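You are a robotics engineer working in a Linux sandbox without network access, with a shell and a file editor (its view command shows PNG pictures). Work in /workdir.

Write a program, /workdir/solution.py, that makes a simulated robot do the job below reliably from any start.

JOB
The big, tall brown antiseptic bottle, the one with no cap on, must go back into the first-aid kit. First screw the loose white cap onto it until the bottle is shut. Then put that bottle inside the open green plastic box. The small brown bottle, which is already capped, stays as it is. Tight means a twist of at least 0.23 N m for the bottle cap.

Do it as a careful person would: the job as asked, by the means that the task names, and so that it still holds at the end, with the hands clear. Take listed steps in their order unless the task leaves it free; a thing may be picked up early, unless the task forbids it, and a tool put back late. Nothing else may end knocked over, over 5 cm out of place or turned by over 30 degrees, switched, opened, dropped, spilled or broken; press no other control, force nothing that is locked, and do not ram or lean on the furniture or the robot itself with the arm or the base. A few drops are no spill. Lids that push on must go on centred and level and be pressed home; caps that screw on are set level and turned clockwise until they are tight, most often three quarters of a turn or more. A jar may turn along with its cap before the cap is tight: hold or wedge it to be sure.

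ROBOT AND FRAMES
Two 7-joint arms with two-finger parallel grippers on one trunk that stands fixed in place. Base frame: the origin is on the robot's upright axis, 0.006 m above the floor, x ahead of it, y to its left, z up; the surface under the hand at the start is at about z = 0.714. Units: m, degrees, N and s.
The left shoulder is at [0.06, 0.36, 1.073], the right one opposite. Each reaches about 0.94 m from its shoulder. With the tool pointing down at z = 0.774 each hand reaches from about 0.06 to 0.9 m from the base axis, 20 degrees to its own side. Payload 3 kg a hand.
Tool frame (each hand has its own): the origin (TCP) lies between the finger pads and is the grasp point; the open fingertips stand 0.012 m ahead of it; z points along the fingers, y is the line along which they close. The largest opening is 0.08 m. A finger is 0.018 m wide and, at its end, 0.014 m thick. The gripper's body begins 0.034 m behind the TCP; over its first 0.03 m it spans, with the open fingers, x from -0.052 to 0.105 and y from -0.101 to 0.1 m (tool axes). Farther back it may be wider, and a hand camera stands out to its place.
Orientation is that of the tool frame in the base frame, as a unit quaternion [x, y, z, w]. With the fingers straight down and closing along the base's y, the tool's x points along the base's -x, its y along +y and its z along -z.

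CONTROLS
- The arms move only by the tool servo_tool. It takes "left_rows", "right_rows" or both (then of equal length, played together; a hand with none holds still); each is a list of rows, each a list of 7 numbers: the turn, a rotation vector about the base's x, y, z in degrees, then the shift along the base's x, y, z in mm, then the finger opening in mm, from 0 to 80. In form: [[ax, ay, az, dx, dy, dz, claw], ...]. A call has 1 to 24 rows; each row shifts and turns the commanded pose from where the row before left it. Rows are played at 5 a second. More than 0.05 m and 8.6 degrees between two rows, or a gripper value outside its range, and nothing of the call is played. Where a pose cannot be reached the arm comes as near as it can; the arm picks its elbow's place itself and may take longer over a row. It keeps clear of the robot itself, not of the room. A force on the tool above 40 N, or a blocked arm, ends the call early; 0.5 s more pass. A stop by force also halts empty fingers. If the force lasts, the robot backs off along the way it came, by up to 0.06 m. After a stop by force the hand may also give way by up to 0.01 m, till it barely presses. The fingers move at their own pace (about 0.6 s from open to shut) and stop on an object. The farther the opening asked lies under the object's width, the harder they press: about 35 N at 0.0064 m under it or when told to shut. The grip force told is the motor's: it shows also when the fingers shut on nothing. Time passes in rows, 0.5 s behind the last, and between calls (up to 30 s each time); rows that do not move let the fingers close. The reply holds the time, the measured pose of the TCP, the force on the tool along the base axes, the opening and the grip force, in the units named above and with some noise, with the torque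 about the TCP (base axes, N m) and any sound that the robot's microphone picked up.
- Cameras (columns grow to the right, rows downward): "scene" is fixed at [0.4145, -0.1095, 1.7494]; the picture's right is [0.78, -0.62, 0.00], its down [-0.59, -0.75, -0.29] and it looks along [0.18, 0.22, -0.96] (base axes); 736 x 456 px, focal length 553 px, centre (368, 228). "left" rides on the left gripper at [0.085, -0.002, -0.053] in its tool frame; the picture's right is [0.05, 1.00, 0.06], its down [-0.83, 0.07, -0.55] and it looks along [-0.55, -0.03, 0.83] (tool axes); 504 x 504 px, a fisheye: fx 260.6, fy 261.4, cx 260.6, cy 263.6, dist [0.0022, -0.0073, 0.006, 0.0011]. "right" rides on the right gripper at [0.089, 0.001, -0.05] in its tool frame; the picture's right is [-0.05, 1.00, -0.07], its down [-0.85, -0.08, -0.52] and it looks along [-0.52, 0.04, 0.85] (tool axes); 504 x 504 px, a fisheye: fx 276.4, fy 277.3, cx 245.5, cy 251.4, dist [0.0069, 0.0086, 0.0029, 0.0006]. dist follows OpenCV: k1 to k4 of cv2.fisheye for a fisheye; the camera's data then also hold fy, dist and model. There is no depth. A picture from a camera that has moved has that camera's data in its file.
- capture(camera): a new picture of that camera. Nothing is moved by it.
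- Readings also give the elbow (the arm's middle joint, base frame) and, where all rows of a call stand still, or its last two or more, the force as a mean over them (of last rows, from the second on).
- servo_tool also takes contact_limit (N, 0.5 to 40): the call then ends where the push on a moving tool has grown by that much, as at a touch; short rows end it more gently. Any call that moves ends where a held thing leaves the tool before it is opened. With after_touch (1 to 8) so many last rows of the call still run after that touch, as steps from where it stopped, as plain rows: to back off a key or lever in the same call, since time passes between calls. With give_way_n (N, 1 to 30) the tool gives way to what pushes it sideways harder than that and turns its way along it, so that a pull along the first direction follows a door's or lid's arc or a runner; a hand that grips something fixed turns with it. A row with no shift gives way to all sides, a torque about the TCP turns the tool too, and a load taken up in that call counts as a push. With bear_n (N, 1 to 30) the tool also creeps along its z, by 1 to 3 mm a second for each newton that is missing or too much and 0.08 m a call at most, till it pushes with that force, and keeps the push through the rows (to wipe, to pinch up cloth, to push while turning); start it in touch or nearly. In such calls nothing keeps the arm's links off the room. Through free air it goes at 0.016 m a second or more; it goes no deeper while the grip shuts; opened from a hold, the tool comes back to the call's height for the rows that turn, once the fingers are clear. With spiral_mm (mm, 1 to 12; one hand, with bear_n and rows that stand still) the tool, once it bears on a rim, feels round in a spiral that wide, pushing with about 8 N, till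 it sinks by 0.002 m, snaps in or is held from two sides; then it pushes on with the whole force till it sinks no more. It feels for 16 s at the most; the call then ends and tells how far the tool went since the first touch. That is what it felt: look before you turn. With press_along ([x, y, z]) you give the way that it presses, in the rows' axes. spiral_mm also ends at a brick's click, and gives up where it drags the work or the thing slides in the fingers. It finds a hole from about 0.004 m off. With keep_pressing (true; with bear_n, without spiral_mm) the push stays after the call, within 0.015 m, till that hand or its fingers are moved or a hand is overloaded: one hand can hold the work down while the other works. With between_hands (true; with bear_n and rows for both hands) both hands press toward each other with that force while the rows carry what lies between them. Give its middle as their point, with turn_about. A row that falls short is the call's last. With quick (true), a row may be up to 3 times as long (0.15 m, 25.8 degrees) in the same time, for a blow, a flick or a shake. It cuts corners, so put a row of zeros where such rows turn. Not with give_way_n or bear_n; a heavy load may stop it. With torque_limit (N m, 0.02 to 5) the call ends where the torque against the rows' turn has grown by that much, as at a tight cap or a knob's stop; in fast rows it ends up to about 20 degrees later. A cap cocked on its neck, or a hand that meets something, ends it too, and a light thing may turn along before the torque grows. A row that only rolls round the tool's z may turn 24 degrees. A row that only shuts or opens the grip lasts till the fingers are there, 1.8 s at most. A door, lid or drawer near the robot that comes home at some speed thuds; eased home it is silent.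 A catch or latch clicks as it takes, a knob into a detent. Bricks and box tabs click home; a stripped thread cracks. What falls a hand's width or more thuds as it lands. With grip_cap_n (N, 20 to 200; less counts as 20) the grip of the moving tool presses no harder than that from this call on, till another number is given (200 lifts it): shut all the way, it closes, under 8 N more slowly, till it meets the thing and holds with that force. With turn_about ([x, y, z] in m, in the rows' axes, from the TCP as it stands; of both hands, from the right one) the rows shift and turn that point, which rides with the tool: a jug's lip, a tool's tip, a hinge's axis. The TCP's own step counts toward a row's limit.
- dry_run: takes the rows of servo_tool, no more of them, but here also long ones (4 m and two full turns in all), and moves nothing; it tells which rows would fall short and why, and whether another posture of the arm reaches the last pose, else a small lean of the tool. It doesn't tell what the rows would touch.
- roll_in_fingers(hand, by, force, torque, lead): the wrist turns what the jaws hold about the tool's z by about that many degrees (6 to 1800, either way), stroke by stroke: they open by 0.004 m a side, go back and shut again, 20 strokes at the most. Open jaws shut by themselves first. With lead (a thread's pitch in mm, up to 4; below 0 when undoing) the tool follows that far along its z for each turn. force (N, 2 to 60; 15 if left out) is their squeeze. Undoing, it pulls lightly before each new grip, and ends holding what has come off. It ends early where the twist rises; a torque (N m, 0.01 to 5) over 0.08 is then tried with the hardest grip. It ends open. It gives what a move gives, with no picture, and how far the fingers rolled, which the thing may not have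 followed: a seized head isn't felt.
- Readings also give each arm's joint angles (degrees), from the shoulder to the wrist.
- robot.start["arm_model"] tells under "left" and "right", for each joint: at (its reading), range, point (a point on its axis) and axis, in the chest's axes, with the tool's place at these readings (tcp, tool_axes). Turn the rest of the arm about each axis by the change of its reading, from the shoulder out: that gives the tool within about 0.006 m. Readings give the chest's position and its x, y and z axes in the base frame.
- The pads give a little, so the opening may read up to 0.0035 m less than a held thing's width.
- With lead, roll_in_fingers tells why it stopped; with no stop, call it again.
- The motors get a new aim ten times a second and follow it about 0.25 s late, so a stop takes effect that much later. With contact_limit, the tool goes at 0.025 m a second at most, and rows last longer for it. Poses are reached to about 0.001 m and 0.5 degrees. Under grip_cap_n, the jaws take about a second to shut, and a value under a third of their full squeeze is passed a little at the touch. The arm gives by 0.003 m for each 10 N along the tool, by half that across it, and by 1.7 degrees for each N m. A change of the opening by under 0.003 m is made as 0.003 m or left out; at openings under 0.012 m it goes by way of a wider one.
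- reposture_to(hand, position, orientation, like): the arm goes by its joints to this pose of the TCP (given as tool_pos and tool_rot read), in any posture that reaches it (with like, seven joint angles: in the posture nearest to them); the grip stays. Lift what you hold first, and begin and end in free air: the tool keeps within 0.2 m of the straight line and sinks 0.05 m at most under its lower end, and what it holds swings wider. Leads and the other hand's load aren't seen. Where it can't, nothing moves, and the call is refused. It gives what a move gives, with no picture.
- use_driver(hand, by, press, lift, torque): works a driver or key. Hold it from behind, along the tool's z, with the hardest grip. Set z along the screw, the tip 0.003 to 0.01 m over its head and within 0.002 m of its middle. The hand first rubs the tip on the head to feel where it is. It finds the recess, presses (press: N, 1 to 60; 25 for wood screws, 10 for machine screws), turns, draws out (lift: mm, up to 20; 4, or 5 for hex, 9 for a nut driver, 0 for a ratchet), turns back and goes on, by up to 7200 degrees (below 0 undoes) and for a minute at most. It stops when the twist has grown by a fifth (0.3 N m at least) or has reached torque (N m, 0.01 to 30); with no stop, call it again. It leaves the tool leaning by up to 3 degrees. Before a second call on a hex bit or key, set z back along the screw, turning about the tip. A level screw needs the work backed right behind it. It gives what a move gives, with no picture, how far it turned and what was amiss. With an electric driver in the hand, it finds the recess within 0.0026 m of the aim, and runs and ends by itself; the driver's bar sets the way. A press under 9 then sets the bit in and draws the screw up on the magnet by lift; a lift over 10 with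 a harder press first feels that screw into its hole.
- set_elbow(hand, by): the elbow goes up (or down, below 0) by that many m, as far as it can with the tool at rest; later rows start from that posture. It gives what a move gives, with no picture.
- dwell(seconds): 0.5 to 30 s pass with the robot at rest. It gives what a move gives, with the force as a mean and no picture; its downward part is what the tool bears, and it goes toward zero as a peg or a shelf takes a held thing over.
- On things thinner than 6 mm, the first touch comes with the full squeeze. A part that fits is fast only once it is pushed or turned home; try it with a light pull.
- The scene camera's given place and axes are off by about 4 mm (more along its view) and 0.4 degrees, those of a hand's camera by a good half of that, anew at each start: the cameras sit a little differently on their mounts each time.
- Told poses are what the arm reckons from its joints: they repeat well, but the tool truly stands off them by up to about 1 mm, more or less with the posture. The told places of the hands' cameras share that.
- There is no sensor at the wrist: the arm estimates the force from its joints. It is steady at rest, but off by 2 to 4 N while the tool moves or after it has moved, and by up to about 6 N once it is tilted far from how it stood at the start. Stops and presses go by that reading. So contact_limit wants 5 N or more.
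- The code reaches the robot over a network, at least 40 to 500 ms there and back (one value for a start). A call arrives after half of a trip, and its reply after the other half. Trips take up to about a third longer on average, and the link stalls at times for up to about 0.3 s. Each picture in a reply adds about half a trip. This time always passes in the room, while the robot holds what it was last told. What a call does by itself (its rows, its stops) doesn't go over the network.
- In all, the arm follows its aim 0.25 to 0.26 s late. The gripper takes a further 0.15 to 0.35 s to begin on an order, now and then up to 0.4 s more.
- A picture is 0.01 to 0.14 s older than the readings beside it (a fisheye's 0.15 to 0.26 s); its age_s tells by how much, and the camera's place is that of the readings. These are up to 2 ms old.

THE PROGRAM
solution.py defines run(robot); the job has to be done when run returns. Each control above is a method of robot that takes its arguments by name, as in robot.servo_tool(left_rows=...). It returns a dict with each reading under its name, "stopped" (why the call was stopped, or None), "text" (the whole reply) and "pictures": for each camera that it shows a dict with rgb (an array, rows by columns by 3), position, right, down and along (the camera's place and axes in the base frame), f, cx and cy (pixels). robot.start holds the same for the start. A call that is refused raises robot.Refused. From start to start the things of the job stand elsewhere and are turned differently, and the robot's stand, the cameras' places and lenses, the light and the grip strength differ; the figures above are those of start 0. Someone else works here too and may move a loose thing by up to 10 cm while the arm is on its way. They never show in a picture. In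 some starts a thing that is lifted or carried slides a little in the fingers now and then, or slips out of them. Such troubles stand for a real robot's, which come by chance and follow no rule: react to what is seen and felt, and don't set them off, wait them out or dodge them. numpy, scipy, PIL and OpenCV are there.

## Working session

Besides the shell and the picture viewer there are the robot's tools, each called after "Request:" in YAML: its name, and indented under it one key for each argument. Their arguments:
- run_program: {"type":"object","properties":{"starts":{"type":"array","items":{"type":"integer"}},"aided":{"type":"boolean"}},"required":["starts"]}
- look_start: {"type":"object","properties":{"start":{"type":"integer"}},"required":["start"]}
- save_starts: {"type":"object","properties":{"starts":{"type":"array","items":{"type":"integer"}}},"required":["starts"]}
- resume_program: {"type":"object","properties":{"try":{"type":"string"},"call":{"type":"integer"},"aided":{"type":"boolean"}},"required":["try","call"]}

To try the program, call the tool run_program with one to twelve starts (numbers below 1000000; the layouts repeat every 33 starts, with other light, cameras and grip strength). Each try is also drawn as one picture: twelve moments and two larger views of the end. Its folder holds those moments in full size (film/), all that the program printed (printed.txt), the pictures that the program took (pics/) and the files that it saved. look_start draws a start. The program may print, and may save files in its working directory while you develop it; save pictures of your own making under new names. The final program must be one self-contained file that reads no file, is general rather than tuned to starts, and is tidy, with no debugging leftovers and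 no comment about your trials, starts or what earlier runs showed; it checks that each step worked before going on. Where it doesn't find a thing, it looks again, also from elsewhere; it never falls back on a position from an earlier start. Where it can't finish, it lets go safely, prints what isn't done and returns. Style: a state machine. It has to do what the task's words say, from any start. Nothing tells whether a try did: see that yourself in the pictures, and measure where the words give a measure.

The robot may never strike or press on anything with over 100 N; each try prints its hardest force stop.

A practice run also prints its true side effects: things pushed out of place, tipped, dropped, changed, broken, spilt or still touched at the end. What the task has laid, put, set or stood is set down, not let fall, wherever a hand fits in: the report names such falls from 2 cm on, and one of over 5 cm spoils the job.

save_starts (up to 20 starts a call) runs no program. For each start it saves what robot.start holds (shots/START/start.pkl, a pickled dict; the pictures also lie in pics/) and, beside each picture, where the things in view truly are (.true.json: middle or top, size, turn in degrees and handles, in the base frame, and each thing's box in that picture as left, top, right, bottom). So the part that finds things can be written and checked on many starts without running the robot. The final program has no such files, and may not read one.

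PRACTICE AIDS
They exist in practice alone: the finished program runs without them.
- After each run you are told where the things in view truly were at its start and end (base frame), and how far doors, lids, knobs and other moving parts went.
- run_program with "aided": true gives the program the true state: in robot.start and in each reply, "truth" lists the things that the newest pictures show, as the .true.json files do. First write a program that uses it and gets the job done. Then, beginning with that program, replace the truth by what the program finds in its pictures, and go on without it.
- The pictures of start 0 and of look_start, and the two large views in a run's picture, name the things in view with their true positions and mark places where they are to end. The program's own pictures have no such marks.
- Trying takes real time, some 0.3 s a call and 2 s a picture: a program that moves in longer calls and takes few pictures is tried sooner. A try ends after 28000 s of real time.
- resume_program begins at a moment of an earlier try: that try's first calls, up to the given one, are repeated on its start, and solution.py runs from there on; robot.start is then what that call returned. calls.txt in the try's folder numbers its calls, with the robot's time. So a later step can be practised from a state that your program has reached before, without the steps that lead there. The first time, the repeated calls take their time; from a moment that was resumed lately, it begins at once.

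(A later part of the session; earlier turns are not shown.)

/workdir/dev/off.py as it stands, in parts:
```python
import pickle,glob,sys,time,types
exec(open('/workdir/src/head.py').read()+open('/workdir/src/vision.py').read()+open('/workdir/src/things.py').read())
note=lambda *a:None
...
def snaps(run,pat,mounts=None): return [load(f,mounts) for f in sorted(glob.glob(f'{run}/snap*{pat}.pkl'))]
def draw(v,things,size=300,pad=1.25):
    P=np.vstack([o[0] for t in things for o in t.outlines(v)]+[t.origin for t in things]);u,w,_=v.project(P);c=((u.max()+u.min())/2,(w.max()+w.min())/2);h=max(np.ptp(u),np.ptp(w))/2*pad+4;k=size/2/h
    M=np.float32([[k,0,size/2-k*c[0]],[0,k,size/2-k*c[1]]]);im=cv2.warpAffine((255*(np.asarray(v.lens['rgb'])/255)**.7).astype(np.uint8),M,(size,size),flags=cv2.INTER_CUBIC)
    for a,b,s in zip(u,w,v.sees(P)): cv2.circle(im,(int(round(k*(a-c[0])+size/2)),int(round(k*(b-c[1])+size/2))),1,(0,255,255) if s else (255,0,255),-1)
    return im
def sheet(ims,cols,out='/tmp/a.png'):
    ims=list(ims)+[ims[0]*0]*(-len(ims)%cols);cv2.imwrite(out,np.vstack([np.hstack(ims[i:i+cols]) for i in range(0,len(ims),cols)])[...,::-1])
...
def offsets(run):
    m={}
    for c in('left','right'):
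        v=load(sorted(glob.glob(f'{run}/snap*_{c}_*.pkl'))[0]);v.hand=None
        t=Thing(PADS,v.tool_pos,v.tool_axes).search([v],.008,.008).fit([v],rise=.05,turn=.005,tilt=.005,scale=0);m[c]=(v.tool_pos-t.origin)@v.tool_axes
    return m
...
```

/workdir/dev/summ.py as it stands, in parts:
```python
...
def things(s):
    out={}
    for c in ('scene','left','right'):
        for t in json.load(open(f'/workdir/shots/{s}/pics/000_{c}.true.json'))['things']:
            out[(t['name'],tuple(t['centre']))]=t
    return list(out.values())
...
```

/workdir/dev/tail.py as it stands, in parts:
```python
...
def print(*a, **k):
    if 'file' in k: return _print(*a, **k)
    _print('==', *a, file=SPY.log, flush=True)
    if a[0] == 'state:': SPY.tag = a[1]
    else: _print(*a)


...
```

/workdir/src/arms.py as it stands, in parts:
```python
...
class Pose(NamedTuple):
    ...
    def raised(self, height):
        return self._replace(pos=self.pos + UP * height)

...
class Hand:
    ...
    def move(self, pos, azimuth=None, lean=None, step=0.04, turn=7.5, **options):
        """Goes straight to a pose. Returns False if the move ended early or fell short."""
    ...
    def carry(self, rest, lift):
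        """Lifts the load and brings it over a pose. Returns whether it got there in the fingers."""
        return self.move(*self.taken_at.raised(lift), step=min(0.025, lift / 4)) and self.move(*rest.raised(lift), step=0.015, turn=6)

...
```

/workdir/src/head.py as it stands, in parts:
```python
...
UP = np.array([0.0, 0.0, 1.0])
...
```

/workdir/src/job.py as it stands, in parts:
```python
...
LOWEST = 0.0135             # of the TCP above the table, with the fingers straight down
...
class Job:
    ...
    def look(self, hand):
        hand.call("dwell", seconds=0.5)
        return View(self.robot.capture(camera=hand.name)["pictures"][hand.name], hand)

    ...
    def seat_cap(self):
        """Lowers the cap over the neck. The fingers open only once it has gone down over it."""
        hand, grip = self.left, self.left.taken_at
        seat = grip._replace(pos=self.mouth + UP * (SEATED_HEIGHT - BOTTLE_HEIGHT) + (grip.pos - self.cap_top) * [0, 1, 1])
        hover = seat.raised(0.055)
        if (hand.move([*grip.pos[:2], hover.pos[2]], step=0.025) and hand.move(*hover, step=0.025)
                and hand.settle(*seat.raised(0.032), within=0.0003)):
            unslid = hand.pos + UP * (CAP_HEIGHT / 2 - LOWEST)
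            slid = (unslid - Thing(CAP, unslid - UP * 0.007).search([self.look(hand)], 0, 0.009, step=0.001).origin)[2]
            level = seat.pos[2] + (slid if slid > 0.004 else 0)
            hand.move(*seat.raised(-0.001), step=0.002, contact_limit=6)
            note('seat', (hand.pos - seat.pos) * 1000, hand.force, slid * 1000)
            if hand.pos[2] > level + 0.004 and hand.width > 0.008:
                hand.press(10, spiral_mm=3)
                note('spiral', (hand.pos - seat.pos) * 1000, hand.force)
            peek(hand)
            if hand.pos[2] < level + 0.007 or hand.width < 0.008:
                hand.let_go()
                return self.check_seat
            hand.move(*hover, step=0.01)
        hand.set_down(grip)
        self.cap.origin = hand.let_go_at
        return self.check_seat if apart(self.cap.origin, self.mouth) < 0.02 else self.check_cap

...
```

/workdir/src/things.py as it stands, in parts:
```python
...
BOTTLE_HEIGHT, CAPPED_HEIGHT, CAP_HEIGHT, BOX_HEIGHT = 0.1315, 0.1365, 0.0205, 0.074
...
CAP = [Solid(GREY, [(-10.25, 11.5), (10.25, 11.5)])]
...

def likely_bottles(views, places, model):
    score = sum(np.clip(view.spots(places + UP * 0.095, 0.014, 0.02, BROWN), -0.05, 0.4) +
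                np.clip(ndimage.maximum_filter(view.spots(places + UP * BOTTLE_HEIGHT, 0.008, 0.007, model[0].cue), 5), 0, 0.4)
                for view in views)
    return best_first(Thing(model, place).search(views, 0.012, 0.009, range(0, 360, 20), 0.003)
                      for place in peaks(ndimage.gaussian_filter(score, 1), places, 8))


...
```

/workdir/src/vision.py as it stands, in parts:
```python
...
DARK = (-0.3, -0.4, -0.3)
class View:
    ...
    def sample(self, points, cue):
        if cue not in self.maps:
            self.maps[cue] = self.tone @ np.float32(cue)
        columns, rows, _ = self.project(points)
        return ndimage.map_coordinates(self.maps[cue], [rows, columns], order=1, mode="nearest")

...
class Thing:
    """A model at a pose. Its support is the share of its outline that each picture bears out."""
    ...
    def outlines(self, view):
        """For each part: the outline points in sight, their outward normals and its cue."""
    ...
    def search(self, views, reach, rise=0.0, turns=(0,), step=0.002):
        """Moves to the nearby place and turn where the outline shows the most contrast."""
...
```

View /workdir/runs/017_start2009/film.png

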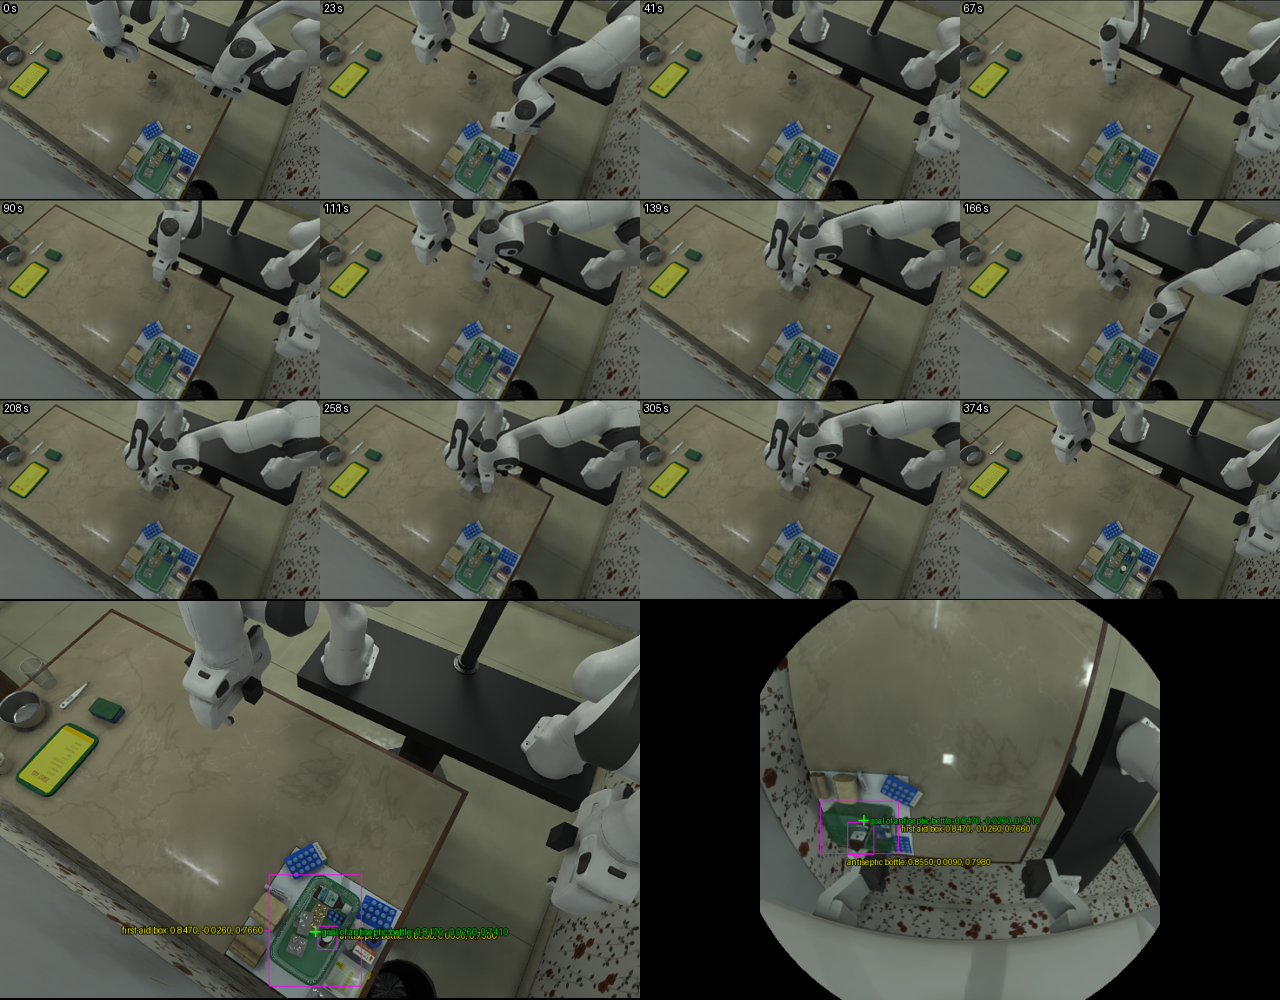

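```bash
cd /workdir && awk '/state: stand_bottle/{f=1} /state: measure_mouth/{f=0} f' runs/017_start2001/log.txt | cut -c1-330; awk '/state: pick_cap/{f=1} /state: screw_cap/{f=0} f' runs/017_start2000/log.txt | cut -c1-300
```

```text
== state: stand_bottle
37 49.0 servo l {} [0.6043, -0.0032, 0.9599] F [-0.7, 1.0, -0.9] Tz 0.2 0.04 w 0.08 0.1 q [28, 24, 5, 101, -2, 54, -54] 
38 51.5 servo l {} [0.5592, 0.3001, 1.1201] F [0.3, 0.3, -1.2] Tz 0.03 -0.01 w 0.08 0.0 q [11, -9, -4, 122, 0, 67, -82] 
39 dry ['right_rows'] every row is in reach
40 54.4 servo r {} [0.6047, -0.0035, 0.9481] F [-1.4, -2.6, 2.3] Tz -0.04 0.13 w 0.08 0.1 q [27, 25, 6, 102, -3, 52, -42] 
41 55.2 servo r {} [0.604, -0.0039, 0.9211] F [-0.2, -1.8, 0.7] Tz -0.02 0.06 w 0.08 0.1 q [27, 27, 6, 103, -3, 49, -42] 
42 56.5 dwell r {'seconds': 0.5} [0.6044, -0.0038, 0.9205] F [0.1, -2.3, 1.2] Tz -0.03 0.06 w 0.08 0.0 q [27, 27, 6, 103, -3, 49, -42] 
43 capture 13 right stand_bottle []
44 57.9 servo r {} [0.6044, -0.0041, 0.8708] F [-1.4, -0.9, 1.9] Tz 0.04 0.01 w 0.048 0.1 q [27, 32, 6, 104, -4, 44, -41] 
45 59.8 servo r {'contact': 12} [0.6045, -0.0037, 0.8407] F [-0.8, -1.0, 1.7] Tz -0.07 -0.02 w 0.048 0.1 q [29, 35, 4, 103, -4, 41, -42] 
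46 61.1 servo r {'grip_ca': 200} [0.6043, -0.0037, 0.8402] F [-0.9, -1.1, 1.6] Tz -0.04 -0.02 w 0.0281 0.0 q [29, 35, 4, 103, -4, 41, -42] 
47 62.6 servo r {'grip_ca': 20} [0.6045, -0.0037, 0.841] F [-0.3, -0.7, 2.2] Tz -0.07 -0.02 w 0.0175 21.9 q [29, 35, 4, 103, -4, 41, -42] 
48 63.5 servo r {'grip_ca': 200} [0.6045, -0.0038, 0.841] F [-0.6, -0.8, 2.1] Tz -0.07 -0.01 w 0.0172 36.0 q [29, 35, 4, 104, -4, 41, -42] 
49 65.2 servo r {} [0.6039, -0.0039, 0.8653] F [-1.5, -1.9, -1.1] Tz -0.17 -0.02 w 0.0172 35.6 q [28, 32, 4, 104, -3, 43, -42] 
50 66.6 servo r {} [0.5545, -0.0283, 0.8653] F [-0.2, -0.9, 0.5] Tz -0.01 0.01 w 0.0012 0.0 q [27, 24, 6, 117, -4, 37, -44] ['stopped in row 4 (right hand): the held thing left the tool; the commanded pose is now the measured one']
51 capture 14 right stand_bottle []
52 68.5 servo r {'grip_ca': 200} [0.5545, -0.0284, 0.8653] F [0.3, -1.1, 0.3] Tz 0.01 0.0 w 0.025 0.1 q [27, 24, 6, 117, -4, 38, -44] 
53 69.9 servo r {} [0.554, -0.0279, 0.925] F [-1.2, -2.5, 2.0] Tz -0.1 0.2 w 0.025 0.0 q [27, 18, 7, 116, -3, 45, -45] 
== state: check_bottle
54 71.3 servo r {} [0.5547, -0.0282, 0.96] F [-0.7, -0.7, 2.1] Tz -0.11 0.08 w 0.08 0.0 q [26, 15, 7, 115, -2, 49, -45] 
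55 74.8 servo r {} [0.5607, -0.3591, 1.1193] F [0.1, -2.6, 0.5] Tz -0.03 0.19 w 0.08 0.1 q [8, -10, -8, 122, -1, 67, -88] 
56 77.5 servo l {} [0.5543, -0.0289, 0.948] F [-0.3, 1.1, 1.3] Tz 0.01 -0.01 w 0.08 0.1 q [28, 21, 10, 108, -4, 50, -48] 
57 78.7 dwell r {'seconds': 0.5} [0.5605, -0.3593, 1.1195] F [-0.7, -1.9, 1.1] Tz 0.0 0.07 w 0.08 0.1 q [8, -10, -8, 122, -1, 67, -88] 
58 capture 15 left check_bottle []
59 81.1 servo l {} [0.6072, 0.0105, 0.9496] F [-0.4, -0.8, 0.2] Tz 0.12 -0.02 w 0.08 0.1 q [19, 25, 15, 102, -7, 53, -92] 
60 82.3 dwell r {'seconds': 0.5} [0.5606, -0.3592, 1.1195] F [-0.7, -1.5, 0.7] Tz -0.02 0.1 w 0.08 0.0 q [8, -10, -8, 122, -1, 67, -88] 
61 capture 16 left check_bottle []
62 85.5 servo l {} [0.5684, 0.0103, 0.9497] F [0.1, 0.5, -0.1] Tz 0.06 -0.03 w 0.08 0.1 q [29, 19, 5, 111, -1, 49, -14] 
63 86.7 dwell r {'seconds': 0.5} [0.5605, -0.3593, 1.1196] F [-0.7, -1.3, 0.7] Tz -0.02 0.1 w 0.08 0.0 q [8, -10, -8, 122, -1, 67, -88] 
64 capture 17 left check_bottle []
65 88.9 servo l {} [0.5882, -0.0129, 0.9246] F [-0.6, -0.1, 1.3] Tz 0.28 -0.05 w 0.08 0.1 q [27, 26, 9, 104, -5, 49, -51] 
66 90.2 dwell r {'seconds': 0.5} [0.5606, -0.3592, 1.1195] F [-0.8, -1.3, 1.8] Tz -0.05 0.29 w 0.08 0.1 q [8, -10, -8, 122, -1, 67, -88] 
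67 capture 18 left check_bottle []
   ## study [0.5876, -0.0124, 0.8495] 0.9628 [1.0, 1.0, 1.0]
   ## bottle [0.5876, -0.0124, 0.718] 77.9241 [0.8868, 0.8365, 1.0]
== state: plan
== state: stand_bottle
68 91.7 servo l {} [0.5883, -0.0125, 0.9598] F [0.6, -0.5, -0.1] Tz -0.01 -0.06 w 0.08 0.1 q [26, 23, 9, 103, -4, 53, -51] 
69 94.2 servo l {} [0.5602, 0.3004, 1.1199] F [0.7, 0.5, -0.5] Tz 0.0 -0.03 w 0.08 0.0 q [8, -9, -2, 122, 0, 67, -83] 
70 dry ['right_rows'] every row is in reach
71 97.8 servo r {} [0.5874, -0.013, 0.9489] F [0.0, -1.0, 0.9] Tz -0.02 0.04 w 0.08 0.1 q [26, 21, 7, 107, -3, 50, -42] 
72 99.5 servo r {} [0.5875, -0.0132, 0.9199] F [0.4, -2.0, 0.7] Tz 0.01 0.01 w 0.08 0.0 q [26, 24, 7, 108, -4, 47, -41] 
73 100.7 dwell r {'seconds': 0.5} [0.5875, -0.0132, 0.9202] F [0.4, -2.1, 0.6] Tz 0.01 0.01 w 0.08 0.0 q [26, 24, 7, 108, -4, 47, -41] 
74 capture 19 right stand_bottle []
75 102.7 servo r {} [0.5873, -0.0127, 0.8702] F [0.2, -0.6, 0.2] Tz -0.03 0.14 w 0.048 0.1 q [28, 29, 5, 109, -3, 41, -42] 
76 104.8 servo r {'contact': 12} [0.5876, -0.0125, 0.8397] F [-2.5, -2.1, 0.4] Tz -0.07 0.12 w 0.048 0.0 q [28, 32, 5, 108, -4, 38, -41] 
77 106.1 servo r {'grip_ca': 200} [0.5877, -0.0125, 0.8399] F [-2.5, -2.1, 0.4] Tz -0.07 0.12 w 0.0281 0.0 q [28, 32, 5, 108, -4, 38, -41] 
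78 107.6 servo r {'grip_ca': 20} [0.5878, -0.0122, 0.8408] F [-2.8, -2.9, 2.6] Tz -0.13 0.12 w 0.0172 19.7 q [28, 32, 5, 108, -4, 38, -41] 
79 109.0 servo r {'grip_ca': 200} [0.5877, -0.0123, 0.8408] F [-2.5, -2.9, 2.7] Tz -0.13 0.12 w 0.0172 35.3 q [28, 32, 5, 108, -4, 38, -41] 
80 110.5 servo r {} [0.5874, -0.0129, 0.8659] F [-2.1, -0.4, -0.3] Tz -0.08 0.13 w 0.0172 36.4 q [28, 29, 5, 109, -3, 41, -42] 
81 113.4 servo r {} [0.4498, -0.0805, 0.8658] F [0.2, -2.4, 0.5] Tz -0.1 0.12 w 0.0172 36.1 q [25, 10, 9, 141, -3, 28, -51] 
82 capture 20 right stand_bottle []
83 114.6 servo r {} [0.4499, -0.0805, 0.8658] F [-0.8, -2.5, 0.3] Tz -0.09 0.12 w 0.0172 36.4 q [25, 10, 9, 141, -3, 28, -51] 
84 117.9 servo r {'contact': 8} [0.4502, -0.08, 0.8408] F [-1.5, -2.3, 4.2] Tz 0.06 0.08 w 0.0172 35.6 q [25, 13, 9, 141, -5, 25, -50] 
85 119.2 servo r {'grip_ca': 200} [0.45, -0.0801, 0.8395] F [-0.6, -1.0, 1.4] Tz 0.04 0.09 w 0.0413 0.0 q [25, 14, 9, 141, -5, 25, -50] 
86 120.7 servo r {} [0.4502, -0.0797, 0.8991] F [-0.5, 0.5, 1.9] Tz -0.04 0.02 w 0.0413 0.0 q [24, 5, 10, 141, -1, 33, -53] 
== state: check_bottle
87 121.8 servo r {} [0.45, -0.0804, 0.9602] F [-1.0, -1.0, 1.4] Tz -0.09 0.16 w 0.08 0.1 q [24, -2, 11, 139, 0, 43, -54] 
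88 124.3 servo r {} [0.5599, -0.3603, 1.1201] F [-1.1, -0.8, 1.1] Tz -0.06 0.13 w 0.08 0.1 q [9, -10, -8, 122, -1, 67, -88] 
89 127.2 servo l {} [0.4508, -0.0804, 0.9483] F [0.5, 0.4, 0.8] Tz -0.11 -0.09 w 0.08 0.0 q [30, 16, 18, 117, -6, 47, -36] 
90 128.4 dwell r {'seconds': 0.5} [0.5598, -0.3603, 1.1198] F [-3.0, -1.2, 1.8] Tz -0.09 0.01 w 0.08 0.0 q [9, -10, -8, 122, -1, 67, -88] 
91 capture 21 left check_bottle []
92 130.7 servo l {} [0.4686, -0.0569, 0.9494] F [-0.8, -0.7, 1.1] Tz 0.02 -0.08 w 0.08 0.1 q [23, 15, 23, 118, -8, 47, -78] 
93 132.1 dwell r {'seconds': 0.5} [0.5598, -0.3603, 1.1198] F [-2.9, -1.2, 1.8] Tz -0.08 0.04 w 0.08 0.1 q [9, -10, -8, 122, -1, 67, -88] 
94 capture 22 left check_bottle []
95 135.3 servo l {} [0.4302, -0.0578, 0.9502] F [1.3, 0.7, -0.4] Tz 0.01 -0.11 w 0.08 0.1 q [32, 11, 16, 124, -4, 45, 1] 
96 136.6 dwell r {'seconds': 0.5} [0.5597, -0.3604, 1.1198] F [-2.8, -2.0, 1.9] Tz -0.11 0.04 w 0.08 0.0 q [9, -10, -8, 122, -1, 67, -88] 
97 capture 23 left check_bottle []
98 138.8 servo l {} [0.4494, -0.0805, 0.9246] F [0.7, 1.3, 1.2] Tz 0.01 -0.15 w 0.08 0.0 q [31, 18, 18, 118, -7, 44, -36] 
99 140.0 dwell r {'seconds': 0.5} [0.5597, -0.3603, 1.1198] F [-2.8, -0.7, 1.5] Tz -0.14 0.0 w 0.08 0.1 q [9, -10, -8, 122, -1, 67, -88] 
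100 capture 24 left check_bottle []
   ## study [0.4494, -0.0804, 0.8494] 0.9648 [1.0, 1.0, 1.0]
   ## bottle [0.4494, -0.0804, 0.7179] 89.226 [0.8208, 0.9135, 1.0]
== state: plan
== state: hold_bottle
101 141.6 servo l {} [0.4501, -0.0802, 0.948] F [0.7, -1.2, 0.9] Tz 0.1 -0.09 w 0.08 0.1 q [30, 16, 18, 117, -6, 47, -36] 
102 144.1 servo r {} [0.4479, -0.1551, 0.9311] F [-1.3, -1.0, -0.1] Tz 0.08 0.13 w 0.08 0.1 q [25, 0, -14, 151, 83, 58, -145] 
103 145.5 servo r {} [0.4485, -0.1553, 0.8307] F [-2.1, -0.2, -1.7] Tz 0.09 -0.08 w 0.08 0.0 q [26, 18, -15, 145, 93, 62, -160] 
104 146.7 dwell r {'seconds': 0.5} [0.4483, -0.155, 0.831] F [-2.0, 0.4, -1.7] Tz 0.08 0.01 w 0.08 0.0 q [26, 18, -15, 145, 93, 62, -160] 
105 capture 25 left hold_bottle []
106 148.2 servo r {} [0.4489, -0.121, 0.8109] F [-2.0, -0.3, -0.1] Tz 0.0 0.05 w 0.0601 0.0 q [28, 22, -12, 143, 99, 60, -161] 
107 150.1 servo r {'contact': 12} [0.4494, -0.0944, 0.7958] F [-2.3, -0.8, 0.8] Tz 0.09 0.01 w 0.0601 0.0 q [29, 25, -9, 140, 103, 59, -162] 
108 151.5 servo r {'grip_ca': 200} [0.4494, -0.0946, 0.7959] F [-2.3, -0.7, 0.8] Tz 0.1 0.01 w 0.0402 0.0 q [29, 25, -9, 140, 103, 59, -162] 
109 153.0 servo r {'grip_ca': 20} [0.4494, -0.0946, 0.7958] F [-2.2, -0.7, 0.8] Tz 0.1 0.02 w 0.0296 21.3 q [29, 25, -9, 140, 103, 59, -162] 
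110 153.9 servo r {'grip_ca': 200} [0.4495, -0.0946, 0.7958] F [-2.0, -0.8, 0.8] Tz 0.1 0.01 w 0.0289 34.6 q [29, 25, -9, 140, 103, 59, -162] 
111 154.8 servo r {} [0.4494, -0.0944, 0.7974] F [-2.5, -0.6, -0.7] Tz 0.02 0.02 w 0.0289 34.6 q [29, 25, -9, 140, 103, 59, -162] 
112 155.8 servo r {} [0.4498, -0.0944, 0.7957] F [-2.0, -0.5, 3.4] Tz 0.09 0.01 w 0.0289 33.9 q [29, 25, -9, 140, 103, 59, -162] 
== state: pick_cap
87 132.9 servo l {} [0.4499, -0.0795, 0.9601] F [0.0, 0.1, 0.7] Tz -0.02 0.44 w 0.0795 0.1 q [48, 14, 0, 117, 0, 48, -41] 
88 134.9 servo l {} [0.5141, 0.1187, 0.96] F [-2.8, -1.5, 0.2] Tz 0.0 0.42 w 0.0795 0.0 q [34, 3, -6, 132, 1, 44, -62] 
89 136.3 dwell r {'seconds': 0.5} [0.4511, -0.0938, 0.8083] F [2.8, -3.2, 9.9] Tz 0.3 0.03 w 0.0294 29.3 q [21, 23, -2, 140, 99, 57, -161] 
90 capture 23 left pick_cap []
91 139.0 servo l {} [0.5334, 0.1411, 0.8501] F [-0.5, -0.5, 0.9] Tz 0.01 0.37 w 0.0795 0.0 q [30, 17, -5, 133, 3, 29, -107] 
92 140.4 dwell r {'seconds': 0.5} [0.4511, -0.0939, 0.8083] F [3.1, -2.4, 11.5] Tz 0.33 -0.01 w 0.0294 28.7 q [21, 23, -2, 140, 99, 57, -161] 
93 capture 24 left pick_cap []
94 144.0 servo l {} [0.4953, 0.1419, 0.8512] F [-1.0, 0.3, -0.2] Tz -0.02 0.32 w 0.0795 0.0 q [43, 13, -16, 140, 7, 27, -28] 
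95 145.4 dwell r {'seconds': 0.5} [0.451, -0.0939, 0.8083] F [3.3, -2.6, 11.4] Tz 0.34 -0.04 w 0.0294 28.8 q [21, 23, -2, 140, 99, 57, -161] 
96 capture 25 left pick_cap []
97 148.1 servo l {} [0.5141, 0.1192, 0.8251] F [-1.5, -1.6, -0.6] Tz -0.03 0.32 w 0.0795 0.1 q [37, 20, -9, 134, 6, 25, -67] 
98 149.5 dwell r {'seconds': 0.5} [0.4511, -0.0939, 0.8083] F [3.2, -2.1, 11.4] Tz 0.31 -0.04 w 0.0294 28.7 q [21, 23, -2, 140, 99, 57, -161] 
99 capture 26 left pick_cap []
   ## study [0.5144, 0.1181, 0.7504] 1.0052 [1.0, 1.0, 1.0]
100 152.0 servo l {} [0.514, 0.1178, 0.7431] F [-2.3, -1.7, 0.3] Tz 0.06 0.34 w 0.0496 0.1 q [34, 32, -5, 131, 9, 16, -68] 
101 153.1 servo l {} [0.5148, 0.1185, 0.7438] F [-1.3, -1.7, 0.2] Tz 0.07 0.31 w 0.0496 0.2 q [34, 32, -5, 131, 9, 16, -68] 
102 154.2 servo l {} [0.5138, 0.1181, 0.7437] F [-1.9, -2.2, -0.7] Tz 0.06 0.34 w 0.0496 0.1 q [34, 32, -5, 131, 9, 16, -68] 
103 155.3 servo l {} [0.5145, 0.1187, 0.7437] F [-1.6, -1.9, -0.8] Tz 0.08 0.33 w 0.0496 0.0 q [34, 32, -5, 131, 9, 16, -68] 
104 156.4 servo l {} [0.5152, 0.1176, 0.7426] F [-3.0, -1.8, -1.2] Tz 0.08 0.33 w 0.0496 0.0 q [34, 32, -5, 130, 9, 16, -68] 
105 157.7 servo l {'grip_ca': 200} [0.5151, 0.1176, 0.7427] F [-3.0, -1.8, -0.9] Tz 0.06 0.33 w 0.0325 0.0 q [34, 32, -5, 130, 9, 16, -68] 
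106 159.3 servo l {'grip_ca': 20} [0.5149, 0.1176, 0.7428] F [-2.9, -1.7, -0.9] Tz 0.07 0.33 w 0.023 18.1 q [34, 32, -5, 130, 9, 16, -68] 
107 160.9 servo l {'grip_ca': 25} [0.5149, 0.1176, 0.7428] F [-2.7, -1.7, -1.0] Tz 0.07 0.32 w 0.023 24.1 q [34, 32, -5, 130, 9, 16, -68] 
== state: seat_cap
108 163.2 servo l {} [0.5152, 0.1175, 0.9174] F [-2.2, -0.2, -0.9] Tz 0.0 0.42 w 0.023 23.8 q [39, 8, -11, 133, 2, 38, -63] 
109 165.9 servo l {} [0.452, -0.08, 0.9175] F [-1.7, 0.8, -1.6] Tz -0.09 0.43 w 0.023 23.6 q [50, 18, -1, 118, 0, 43, -42] 
110 167.2 servo l {} [0.4519, -0.0801, 0.8942] F [-0.9, -1.3, 0.3] Tz -0.01 0.41 w 0.023 23.4 q [52, 20, -4, 118, 1, 40, -43] 
111 168.5 dwell r {'seconds': 0.5} [0.4511, -0.094, 0.8083] F [4.3, -2.8, 10.0] Tz 0.42 -0.01 w 0.0294 29.1 q [21, 23, -2, 140, 99, 57, -161] 
112 capture 27 left seat_cap []
113 173.4 servo l {'contact': 6} [0.4518, -0.0808, 0.8616] F [-2.9, -2.5, -1.0] Tz -0.11 0.42 w 0.023 24.0 q [51, 24, -3, 118, 2, 36, -43] 
   ## seat [-0.0724, -0.7827, -1.3308] [-2.9, -2.5, -1.0] 4.0
114 capture 28 left seat_cap []
115 175.5 servo l {'grip_ca': 200} [0.4519, -0.0804, 0.8617] F [-1.4, -0.7, -0.8] Tz -0.08 0.41 w 0.047 0.1 q [51, 24, -3, 118, 2, 36, -43] 
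116 177.2 servo l {} [0.4517, -0.0806, 0.9217] F [-1.9, -2.0, -0.7] Tz -0.06 0.39 w 0.047 0.1 q [51, 18, -3, 118, 1, 43, -42] 
== state: check_seat
117 179.2 servo l {} [0.4709, -0.0568, 0.9706] F [-0.8, -1.6, -0.5] Tz 0.05 0.37 w 0.0801 0.1 q [43, 12, 1, 117, 0, 49, -84] 
118 180.6 dwell r {'seconds': 0.5} [0.451, -0.0939, 0.8083] F [3.9, -4.1, 9.2] Tz 0.41 0.03 w 0.0294 28.4 q [21, 23, -2, 140, 99, 57, -161] 
119 capture 29 left check_seat []
120 184.2 servo l {} [0.4325, -0.0575, 0.9697] F [-0.8, -2.5, -1.3] Tz -0.06 0.41 w 0.0801 0.2 q [50, 8, -2, 123, 0, 47, -1] 
121 185.6 dwell r {'seconds': 0.5} [0.451, -0.094, 0.8082] F [4.0, -4.0, 9.2] Tz 0.41 -0.05 w 0.0294 28.8 q [21, 23, -2, 140, 99, 57, -161] 
122 capture 30 left check_seat []
123 188.2 servo l {} [0.4521, -0.0799, 0.9454] F [-0.3, -1.0, -0.2] Tz -0.08 0.41 w 0.0801 0.1 q [49, 15, -1, 117, 0, 46, -42] 
124 189.7 dwell r {'seconds': 0.5} [0.451, -0.094, 0.8082] F [4.3, -5.1, 9.5] Tz 0.41 -0.11 w 0.0294 29.0 q [21, 23, -2, 140, 99, 57, -161] 
125 capture 31 left check_seat []
   ## study [0.4516, -0.0802, 0.8694] 1.0079 [1.0, 1.0, 0.9583]
   ## on neck [-0.2692, -0.7275, 7.3472]
```

```bash
cd /workdir && cat > /tmp/t.py <<'E'
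exec(open('/workdir/dev/off.py').read())
ims=[]
for s in (2000,2001,2009):
    run=f'runs/017_start{s}';m=offsets(run);V=snaps(run,'seat_cap',m)
    v=V[0];un=v.tool_pos+UP*(CAP_HEIGHT/2-.0135)
    t=Thing(CAP,un-UP*.007).search([v],0,.009,step=.001)
    print(s,(un-t.origin)*1000,[round(Thing(CAP,un-UP*d/1000).search([v],0,0,step=.001).contrast,1) for d in range(-4,16)])
    ims+= [draw(v,[Thing(CAP,un)],400,2),draw(v,[t],400,2),draw(V[1],[Thing(CAP,V[1].tool_pos+UP*(CAP_HEIGHT/2-.0135))],400,2)]
sheet(ims,3)
E
python3 /tmp/t.py
```

```text
2000 [0. 0. 4.] [np.float64(0.1), np.float64(0.1), np.float64(0.2), np.float64(0.0), np.float64(0.0), np.float64(0.3), np.float64(0.4), np.float64(0.5), np.float64(0.6), np.float64(0.2), np.float64(0.1), np.float64(0.3), np.float64(0.3), np.float64(-0.2), np.float64(-0.5), np.float64(-0.6), np.float64(-0.6), np.float64(-0.6), np.float64(-0.5), np.float64(-0.5)]
2001 [0. 0. 4.] [np.float64(-0.1), np.float64(0.0), np.float64(0.2), np.float64(-0.2), np.float64(-0.2), np.float64(0.1), np.float64(0.3), np.float64(0.4), np.float64(0.5), np.float64(0.3), np.float64(0.3), np.float64(0.4), np.float64(0.0), np.float64(-0.3), np.float64(-0.6), np.float64(-0.8), np.float64(-0.6), np.float64(-0.1), np.float64(0.0), np.float64(-0.4)]
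2009 [0. 0. 4.] [np.float64(0.0), np.float64(-0.0), np.float64(0.1), np.float64(0.3), np.float64(0.1), np.float64(0.3), np.float64(0.5), np.float64(0.6), np.float64(0.5), np.float64(0.3), np.float64(0.1), np.float64(0.1), np.float64(-0.1), np.float64(-0.5), np.float64(-0.5), np.float64(-0.3), np.float64(0.1), np.float64(0.1), np.float64(-0.0), np.float64(-0.7)]
```

View /tmp/a.png

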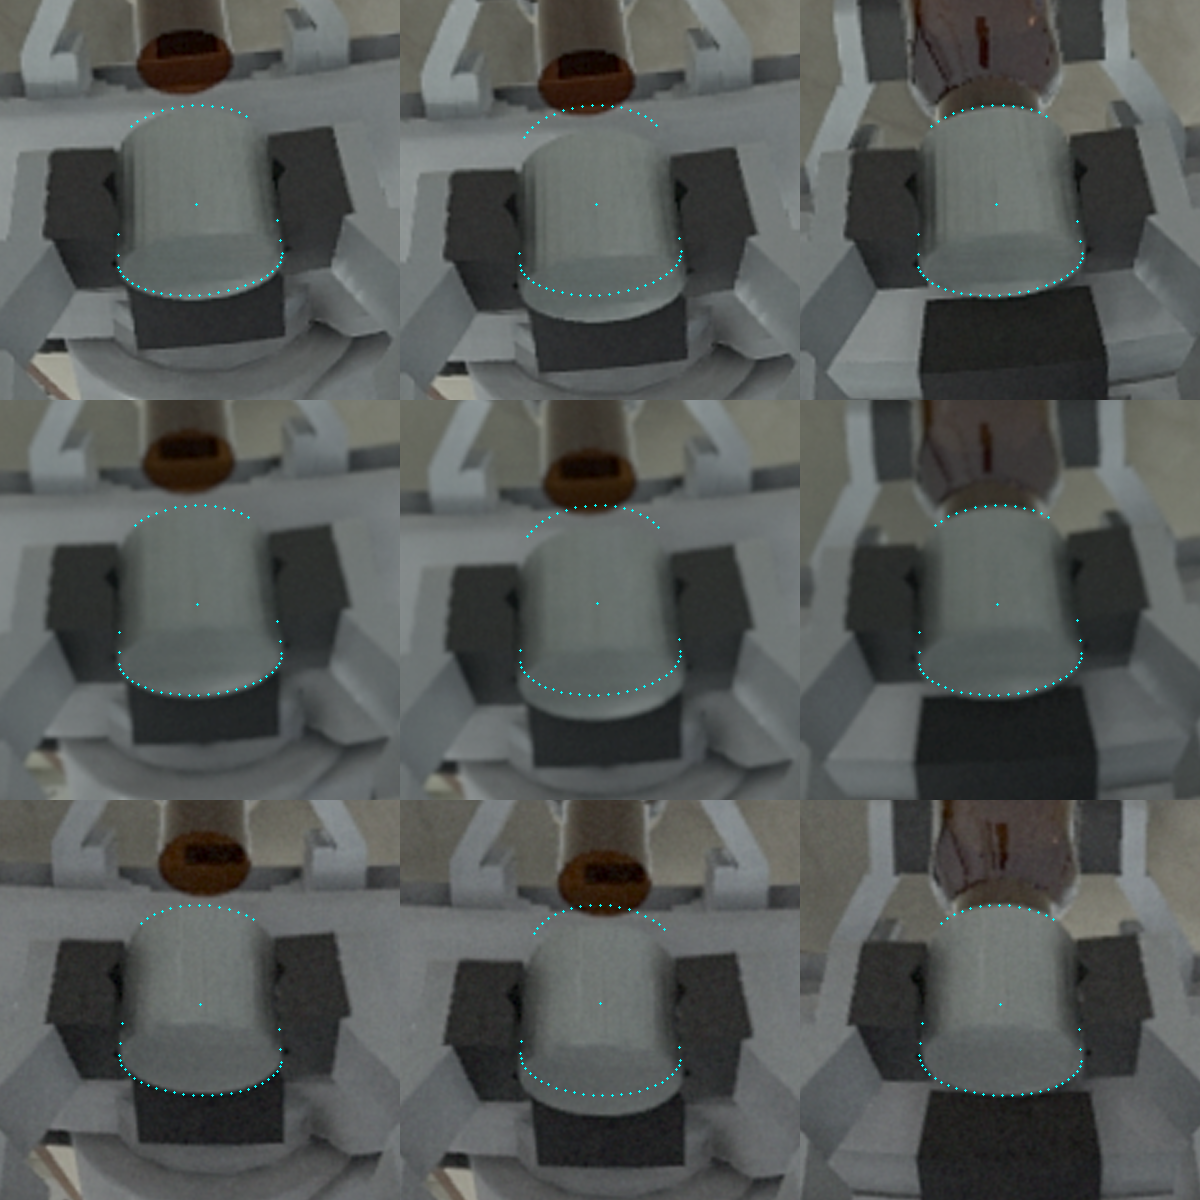

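```bash
cd /workdir && cat > /tmp/t.py <<'E'
exec(open('/workdir/dev/off.py').read())
for s in (2000,2001,2009):
    run=f'runs/017_start{s}';m=offsets(run);V=snaps(run,'seat_cap',m)
    for v in V:
        un=v.tool_pos+UP*(CAP_HEIGHT/2-.0135)
        def edge(d):
            return sum(np.tanh(np.abs(v.sample(p-.0006*n,DARK)-v.sample(p+.0006*n,DARK))/.1).mean() for p,n,_ in Thing(CAP,un-UP*d).outlines(v))
        print(s,np.array([edge(d/1000)*10 for d in range(-4,16)]))
E
python3 /tmp/t.py; grep -h -i "spiral_" runs/*/log.txt | cut -c1-500 | head
```

```text
2000 [4.2 4.2 6.7 8.6 8.4 6.4 6.  5.  5.  4.9 4.2 4.4 4.6 5.2 6.  6.5 5.3 4.8 4.9 5.2]
2000 [4.5 4.9 5.5 9.3 9.4 6.9 6.  4.8 4.8 4.6 5.2 5.4 5.  4.8 5.4 5.8 4.2 3.8 4.3 3.5]
2001 [4.4 4.6 4.6 7.7 8.1 6.8 6.3 5.4 5.1 4.6 4.2 4.8 4.8 4.5 5.1 5.3 5.3 5.7 6.  5.2]
2001 [4.5 4.7 7.3 9.3 9.3 6.2 5.5 5.1 4.3 4.6 5.2 4.8 4.4 3.9 4.6 4.8 5.3 5.  4.  3.6]
2009 [4.6 4.5 5.3 6.2 8.6 8.7 5.5 5.2 5.1 4.4 4.7 4.3 5.1 6.2 5.7 5.4 6.4 7.3 6.5 5.8]
2009 [4.5 4.8 5.6 8.8 9.6 9.1 4.8 4.8 5.4 4.9 5.1 5.3 4.8 5.  5.4 5.5 6.4 5.4 4.8 3.9]
57 92.8 servo l {'bear_n': 10, 'spiral_': 3} [0.448, -0.0817, 0.852] F [3.7, 1.1, 5.5] Tz 0.0 0.2 w 0.0223 22.5 q [107, 49, -63, 115, 57, 53, -77] ['the left tool went since the first touch: [-0.0014, -0.0007, -0.0001]']
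56 72.3 servo l {'bear_n': 10, 'spiral_': 3} [0.4496, -0.1933, 0.8498] F [0.0, -0.7, 0.2] Tz 0.15 -0.15 w 0.0225 26.8 q [31, 42, 27, 96, -24, 48, -20] ['the left tool went since the first touch: [-0.0011, 0.001, -0.0136]', 'stopped in row 4 (left hand): it sank and bears again, or is held from two sides; the commanded pose is now the measured one']
58 87.9 servo l {'bear_n': 10, 'spiral_': 3} [0.4497, -0.094, 0.8505] F [3.0, -2.9, 5.4] Tz 0.15 0.05 w 0.0227 25.3 q [14, 32, 35, 116, -28, 39, -22] ['the left tool went since the first touch: [-0.0009, 0.0015, 0.0]', 'stops so far: 1, the hardest at 40 N']
61 114.8 servo l {'bear_n': 10, 'spiral_': 3} [0.4476, -0.0802, 0.8469] F [2.5, -5.5, 10.9] Tz -0.05 -0.11 w 0.0224 22.0 q [13, 31, 35, 118, -28, 38, -22] ['the left tool went since the first touch: [-0.0012, 0.0015, -0.0003]']
64 97.4 servo l {'bear_n': 10, 'spiral_': 3} [0.4468, -0.0786, 0.8527] F [0.8, -0.7, 1.3] Tz -0.02 -0.19 w 0.0223 25.6 q [26, 26, 22, 120, -17, 35, -30] ['the left tool went since the first touch: [-0.0034, 0.0016, 0.0003]', 'stopped in row 4 (left hand): it sank and bears again, or is held from two sides; the commanded pose is now the measured one']
62 96.1 servo l {'bear_n': 10, 'spiral_': 3} [0.4453, -0.1437, 0.8481] F [-0.7, 0.8, 1.5] Tz -0.05 -0.07 w 0.0224 23.0 q [28, 34, 25, 108, -23, 40, -23] ['the left tool went since the first touch: [-0.0047, 0.0017, 0.0003]', 'stopped in row 4 (left hand): it sank and bears again, or is held from two sides; the commanded pose is now the measured one']
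62 92.3 servo l {'bear_n': 10, 'spiral_': 3} [0.4489, -0.0791, 0.8623] F [2.4, -3.0, 6.7] Tz 0.03 0.51 w 0.0226 23.5 q [17, 27, 31, 119, -22, 38, -26] ['the left tool went since the first touch: [-0.0011, 0.0012, 0.0]']
63 109.3 servo l {'bear_n': 10, 'spiral_': 3} [0.4502, -0.0794, 0.8654] F [3.4, -1.0, 8.5] Tz 0.16 0.03 w 0.0226 20.5 q [4, 33, 45, 117, -35, 42, -18] ['the left tool went since the first touch: [-0.0013, 0.0011, -0.0003]']
62 84.5 servo l {'bear_n': 10, 'spiral_': 3} [0.4509, -0.0937, 0.8517] F [-2.8, -3.8, 2.8] Tz -0.02 0.33 w 0.0224 21.5 q [22, 30, 26, 115, -20, 38, -27] ['the left tool went since the first touch: [0.0014, 0.0009, -0.0132]', 'stopped in row 4 (left hand): it sank and bears again, or is held from two sides; the commanded pose is now the measured one']
64 98.7 servo l {'bear_n': 10, 'spiral_': 3} [0.448, -0.094, 0.8504] F [3.1, -0.1, 5.7] Tz -0.04 -0.27 w 0.0227 25.0 q [16, 32, 34, 116, -27, 39, -23] ['the left tool went since the first touch: [-0.0013, -0.0001, -0.0001]']
```

```bash
cd /workdir && python3 - <<'E'
import re
p='src/things.py';s=open(p).read()
s=s.replace('''def likely_bottles(''','''def slide_in_fingers(view, middle):
    """How far a held cap hangs below where its middle should be."""
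    def edge(drop):
        return sum(np.tanh(10 * np.abs(view.sample(points - 0.0006 * normals, DARK) - view.sample(points + 0.0006 * normals, DARK))).mean()
                   for points, normals, _ in Thing(CAP, middle - UP * drop).outlines(view))

    return max(np.arange(-0.002, 0.016, 0.0005), key=edge)


def likely_bottles(''')
open(p,'w').write(s)
p='src/job.py';s=open(p).read()
s=s.replace('''            unslid = hand.pos + UP * (CAP_HEIGHT / 2 - LOWEST)
            slid = (unslid - Thing(CAP, unslid - UP * 0.007).search([self.look(hand)], 0, 0.009, step=0.001).origin)[2]
            level = seat.pos[2] + (slid if slid > 0.004 else 0)
''','''            level = seat.pos[2] + slide_in_fingers(self.look(hand), hand.pos + UP * (CAP_HEIGHT / 2 - LOWEST))
''').replace("hand.force, slid * 1000)","hand.force, (level - seat.pos[2]) * 1000)")
open(p,'w').write(s)
p='src/arms.py';s=open(p).read()
s=s.replace("self.move(*rest.raised(lift), step=0.015, turn=6)","self.move(*rest.raised(lift), step=0.008, turn=4)")
open(p,'w').write(s)
E
dev/build.sh
```

```text
1168 solution.py
```

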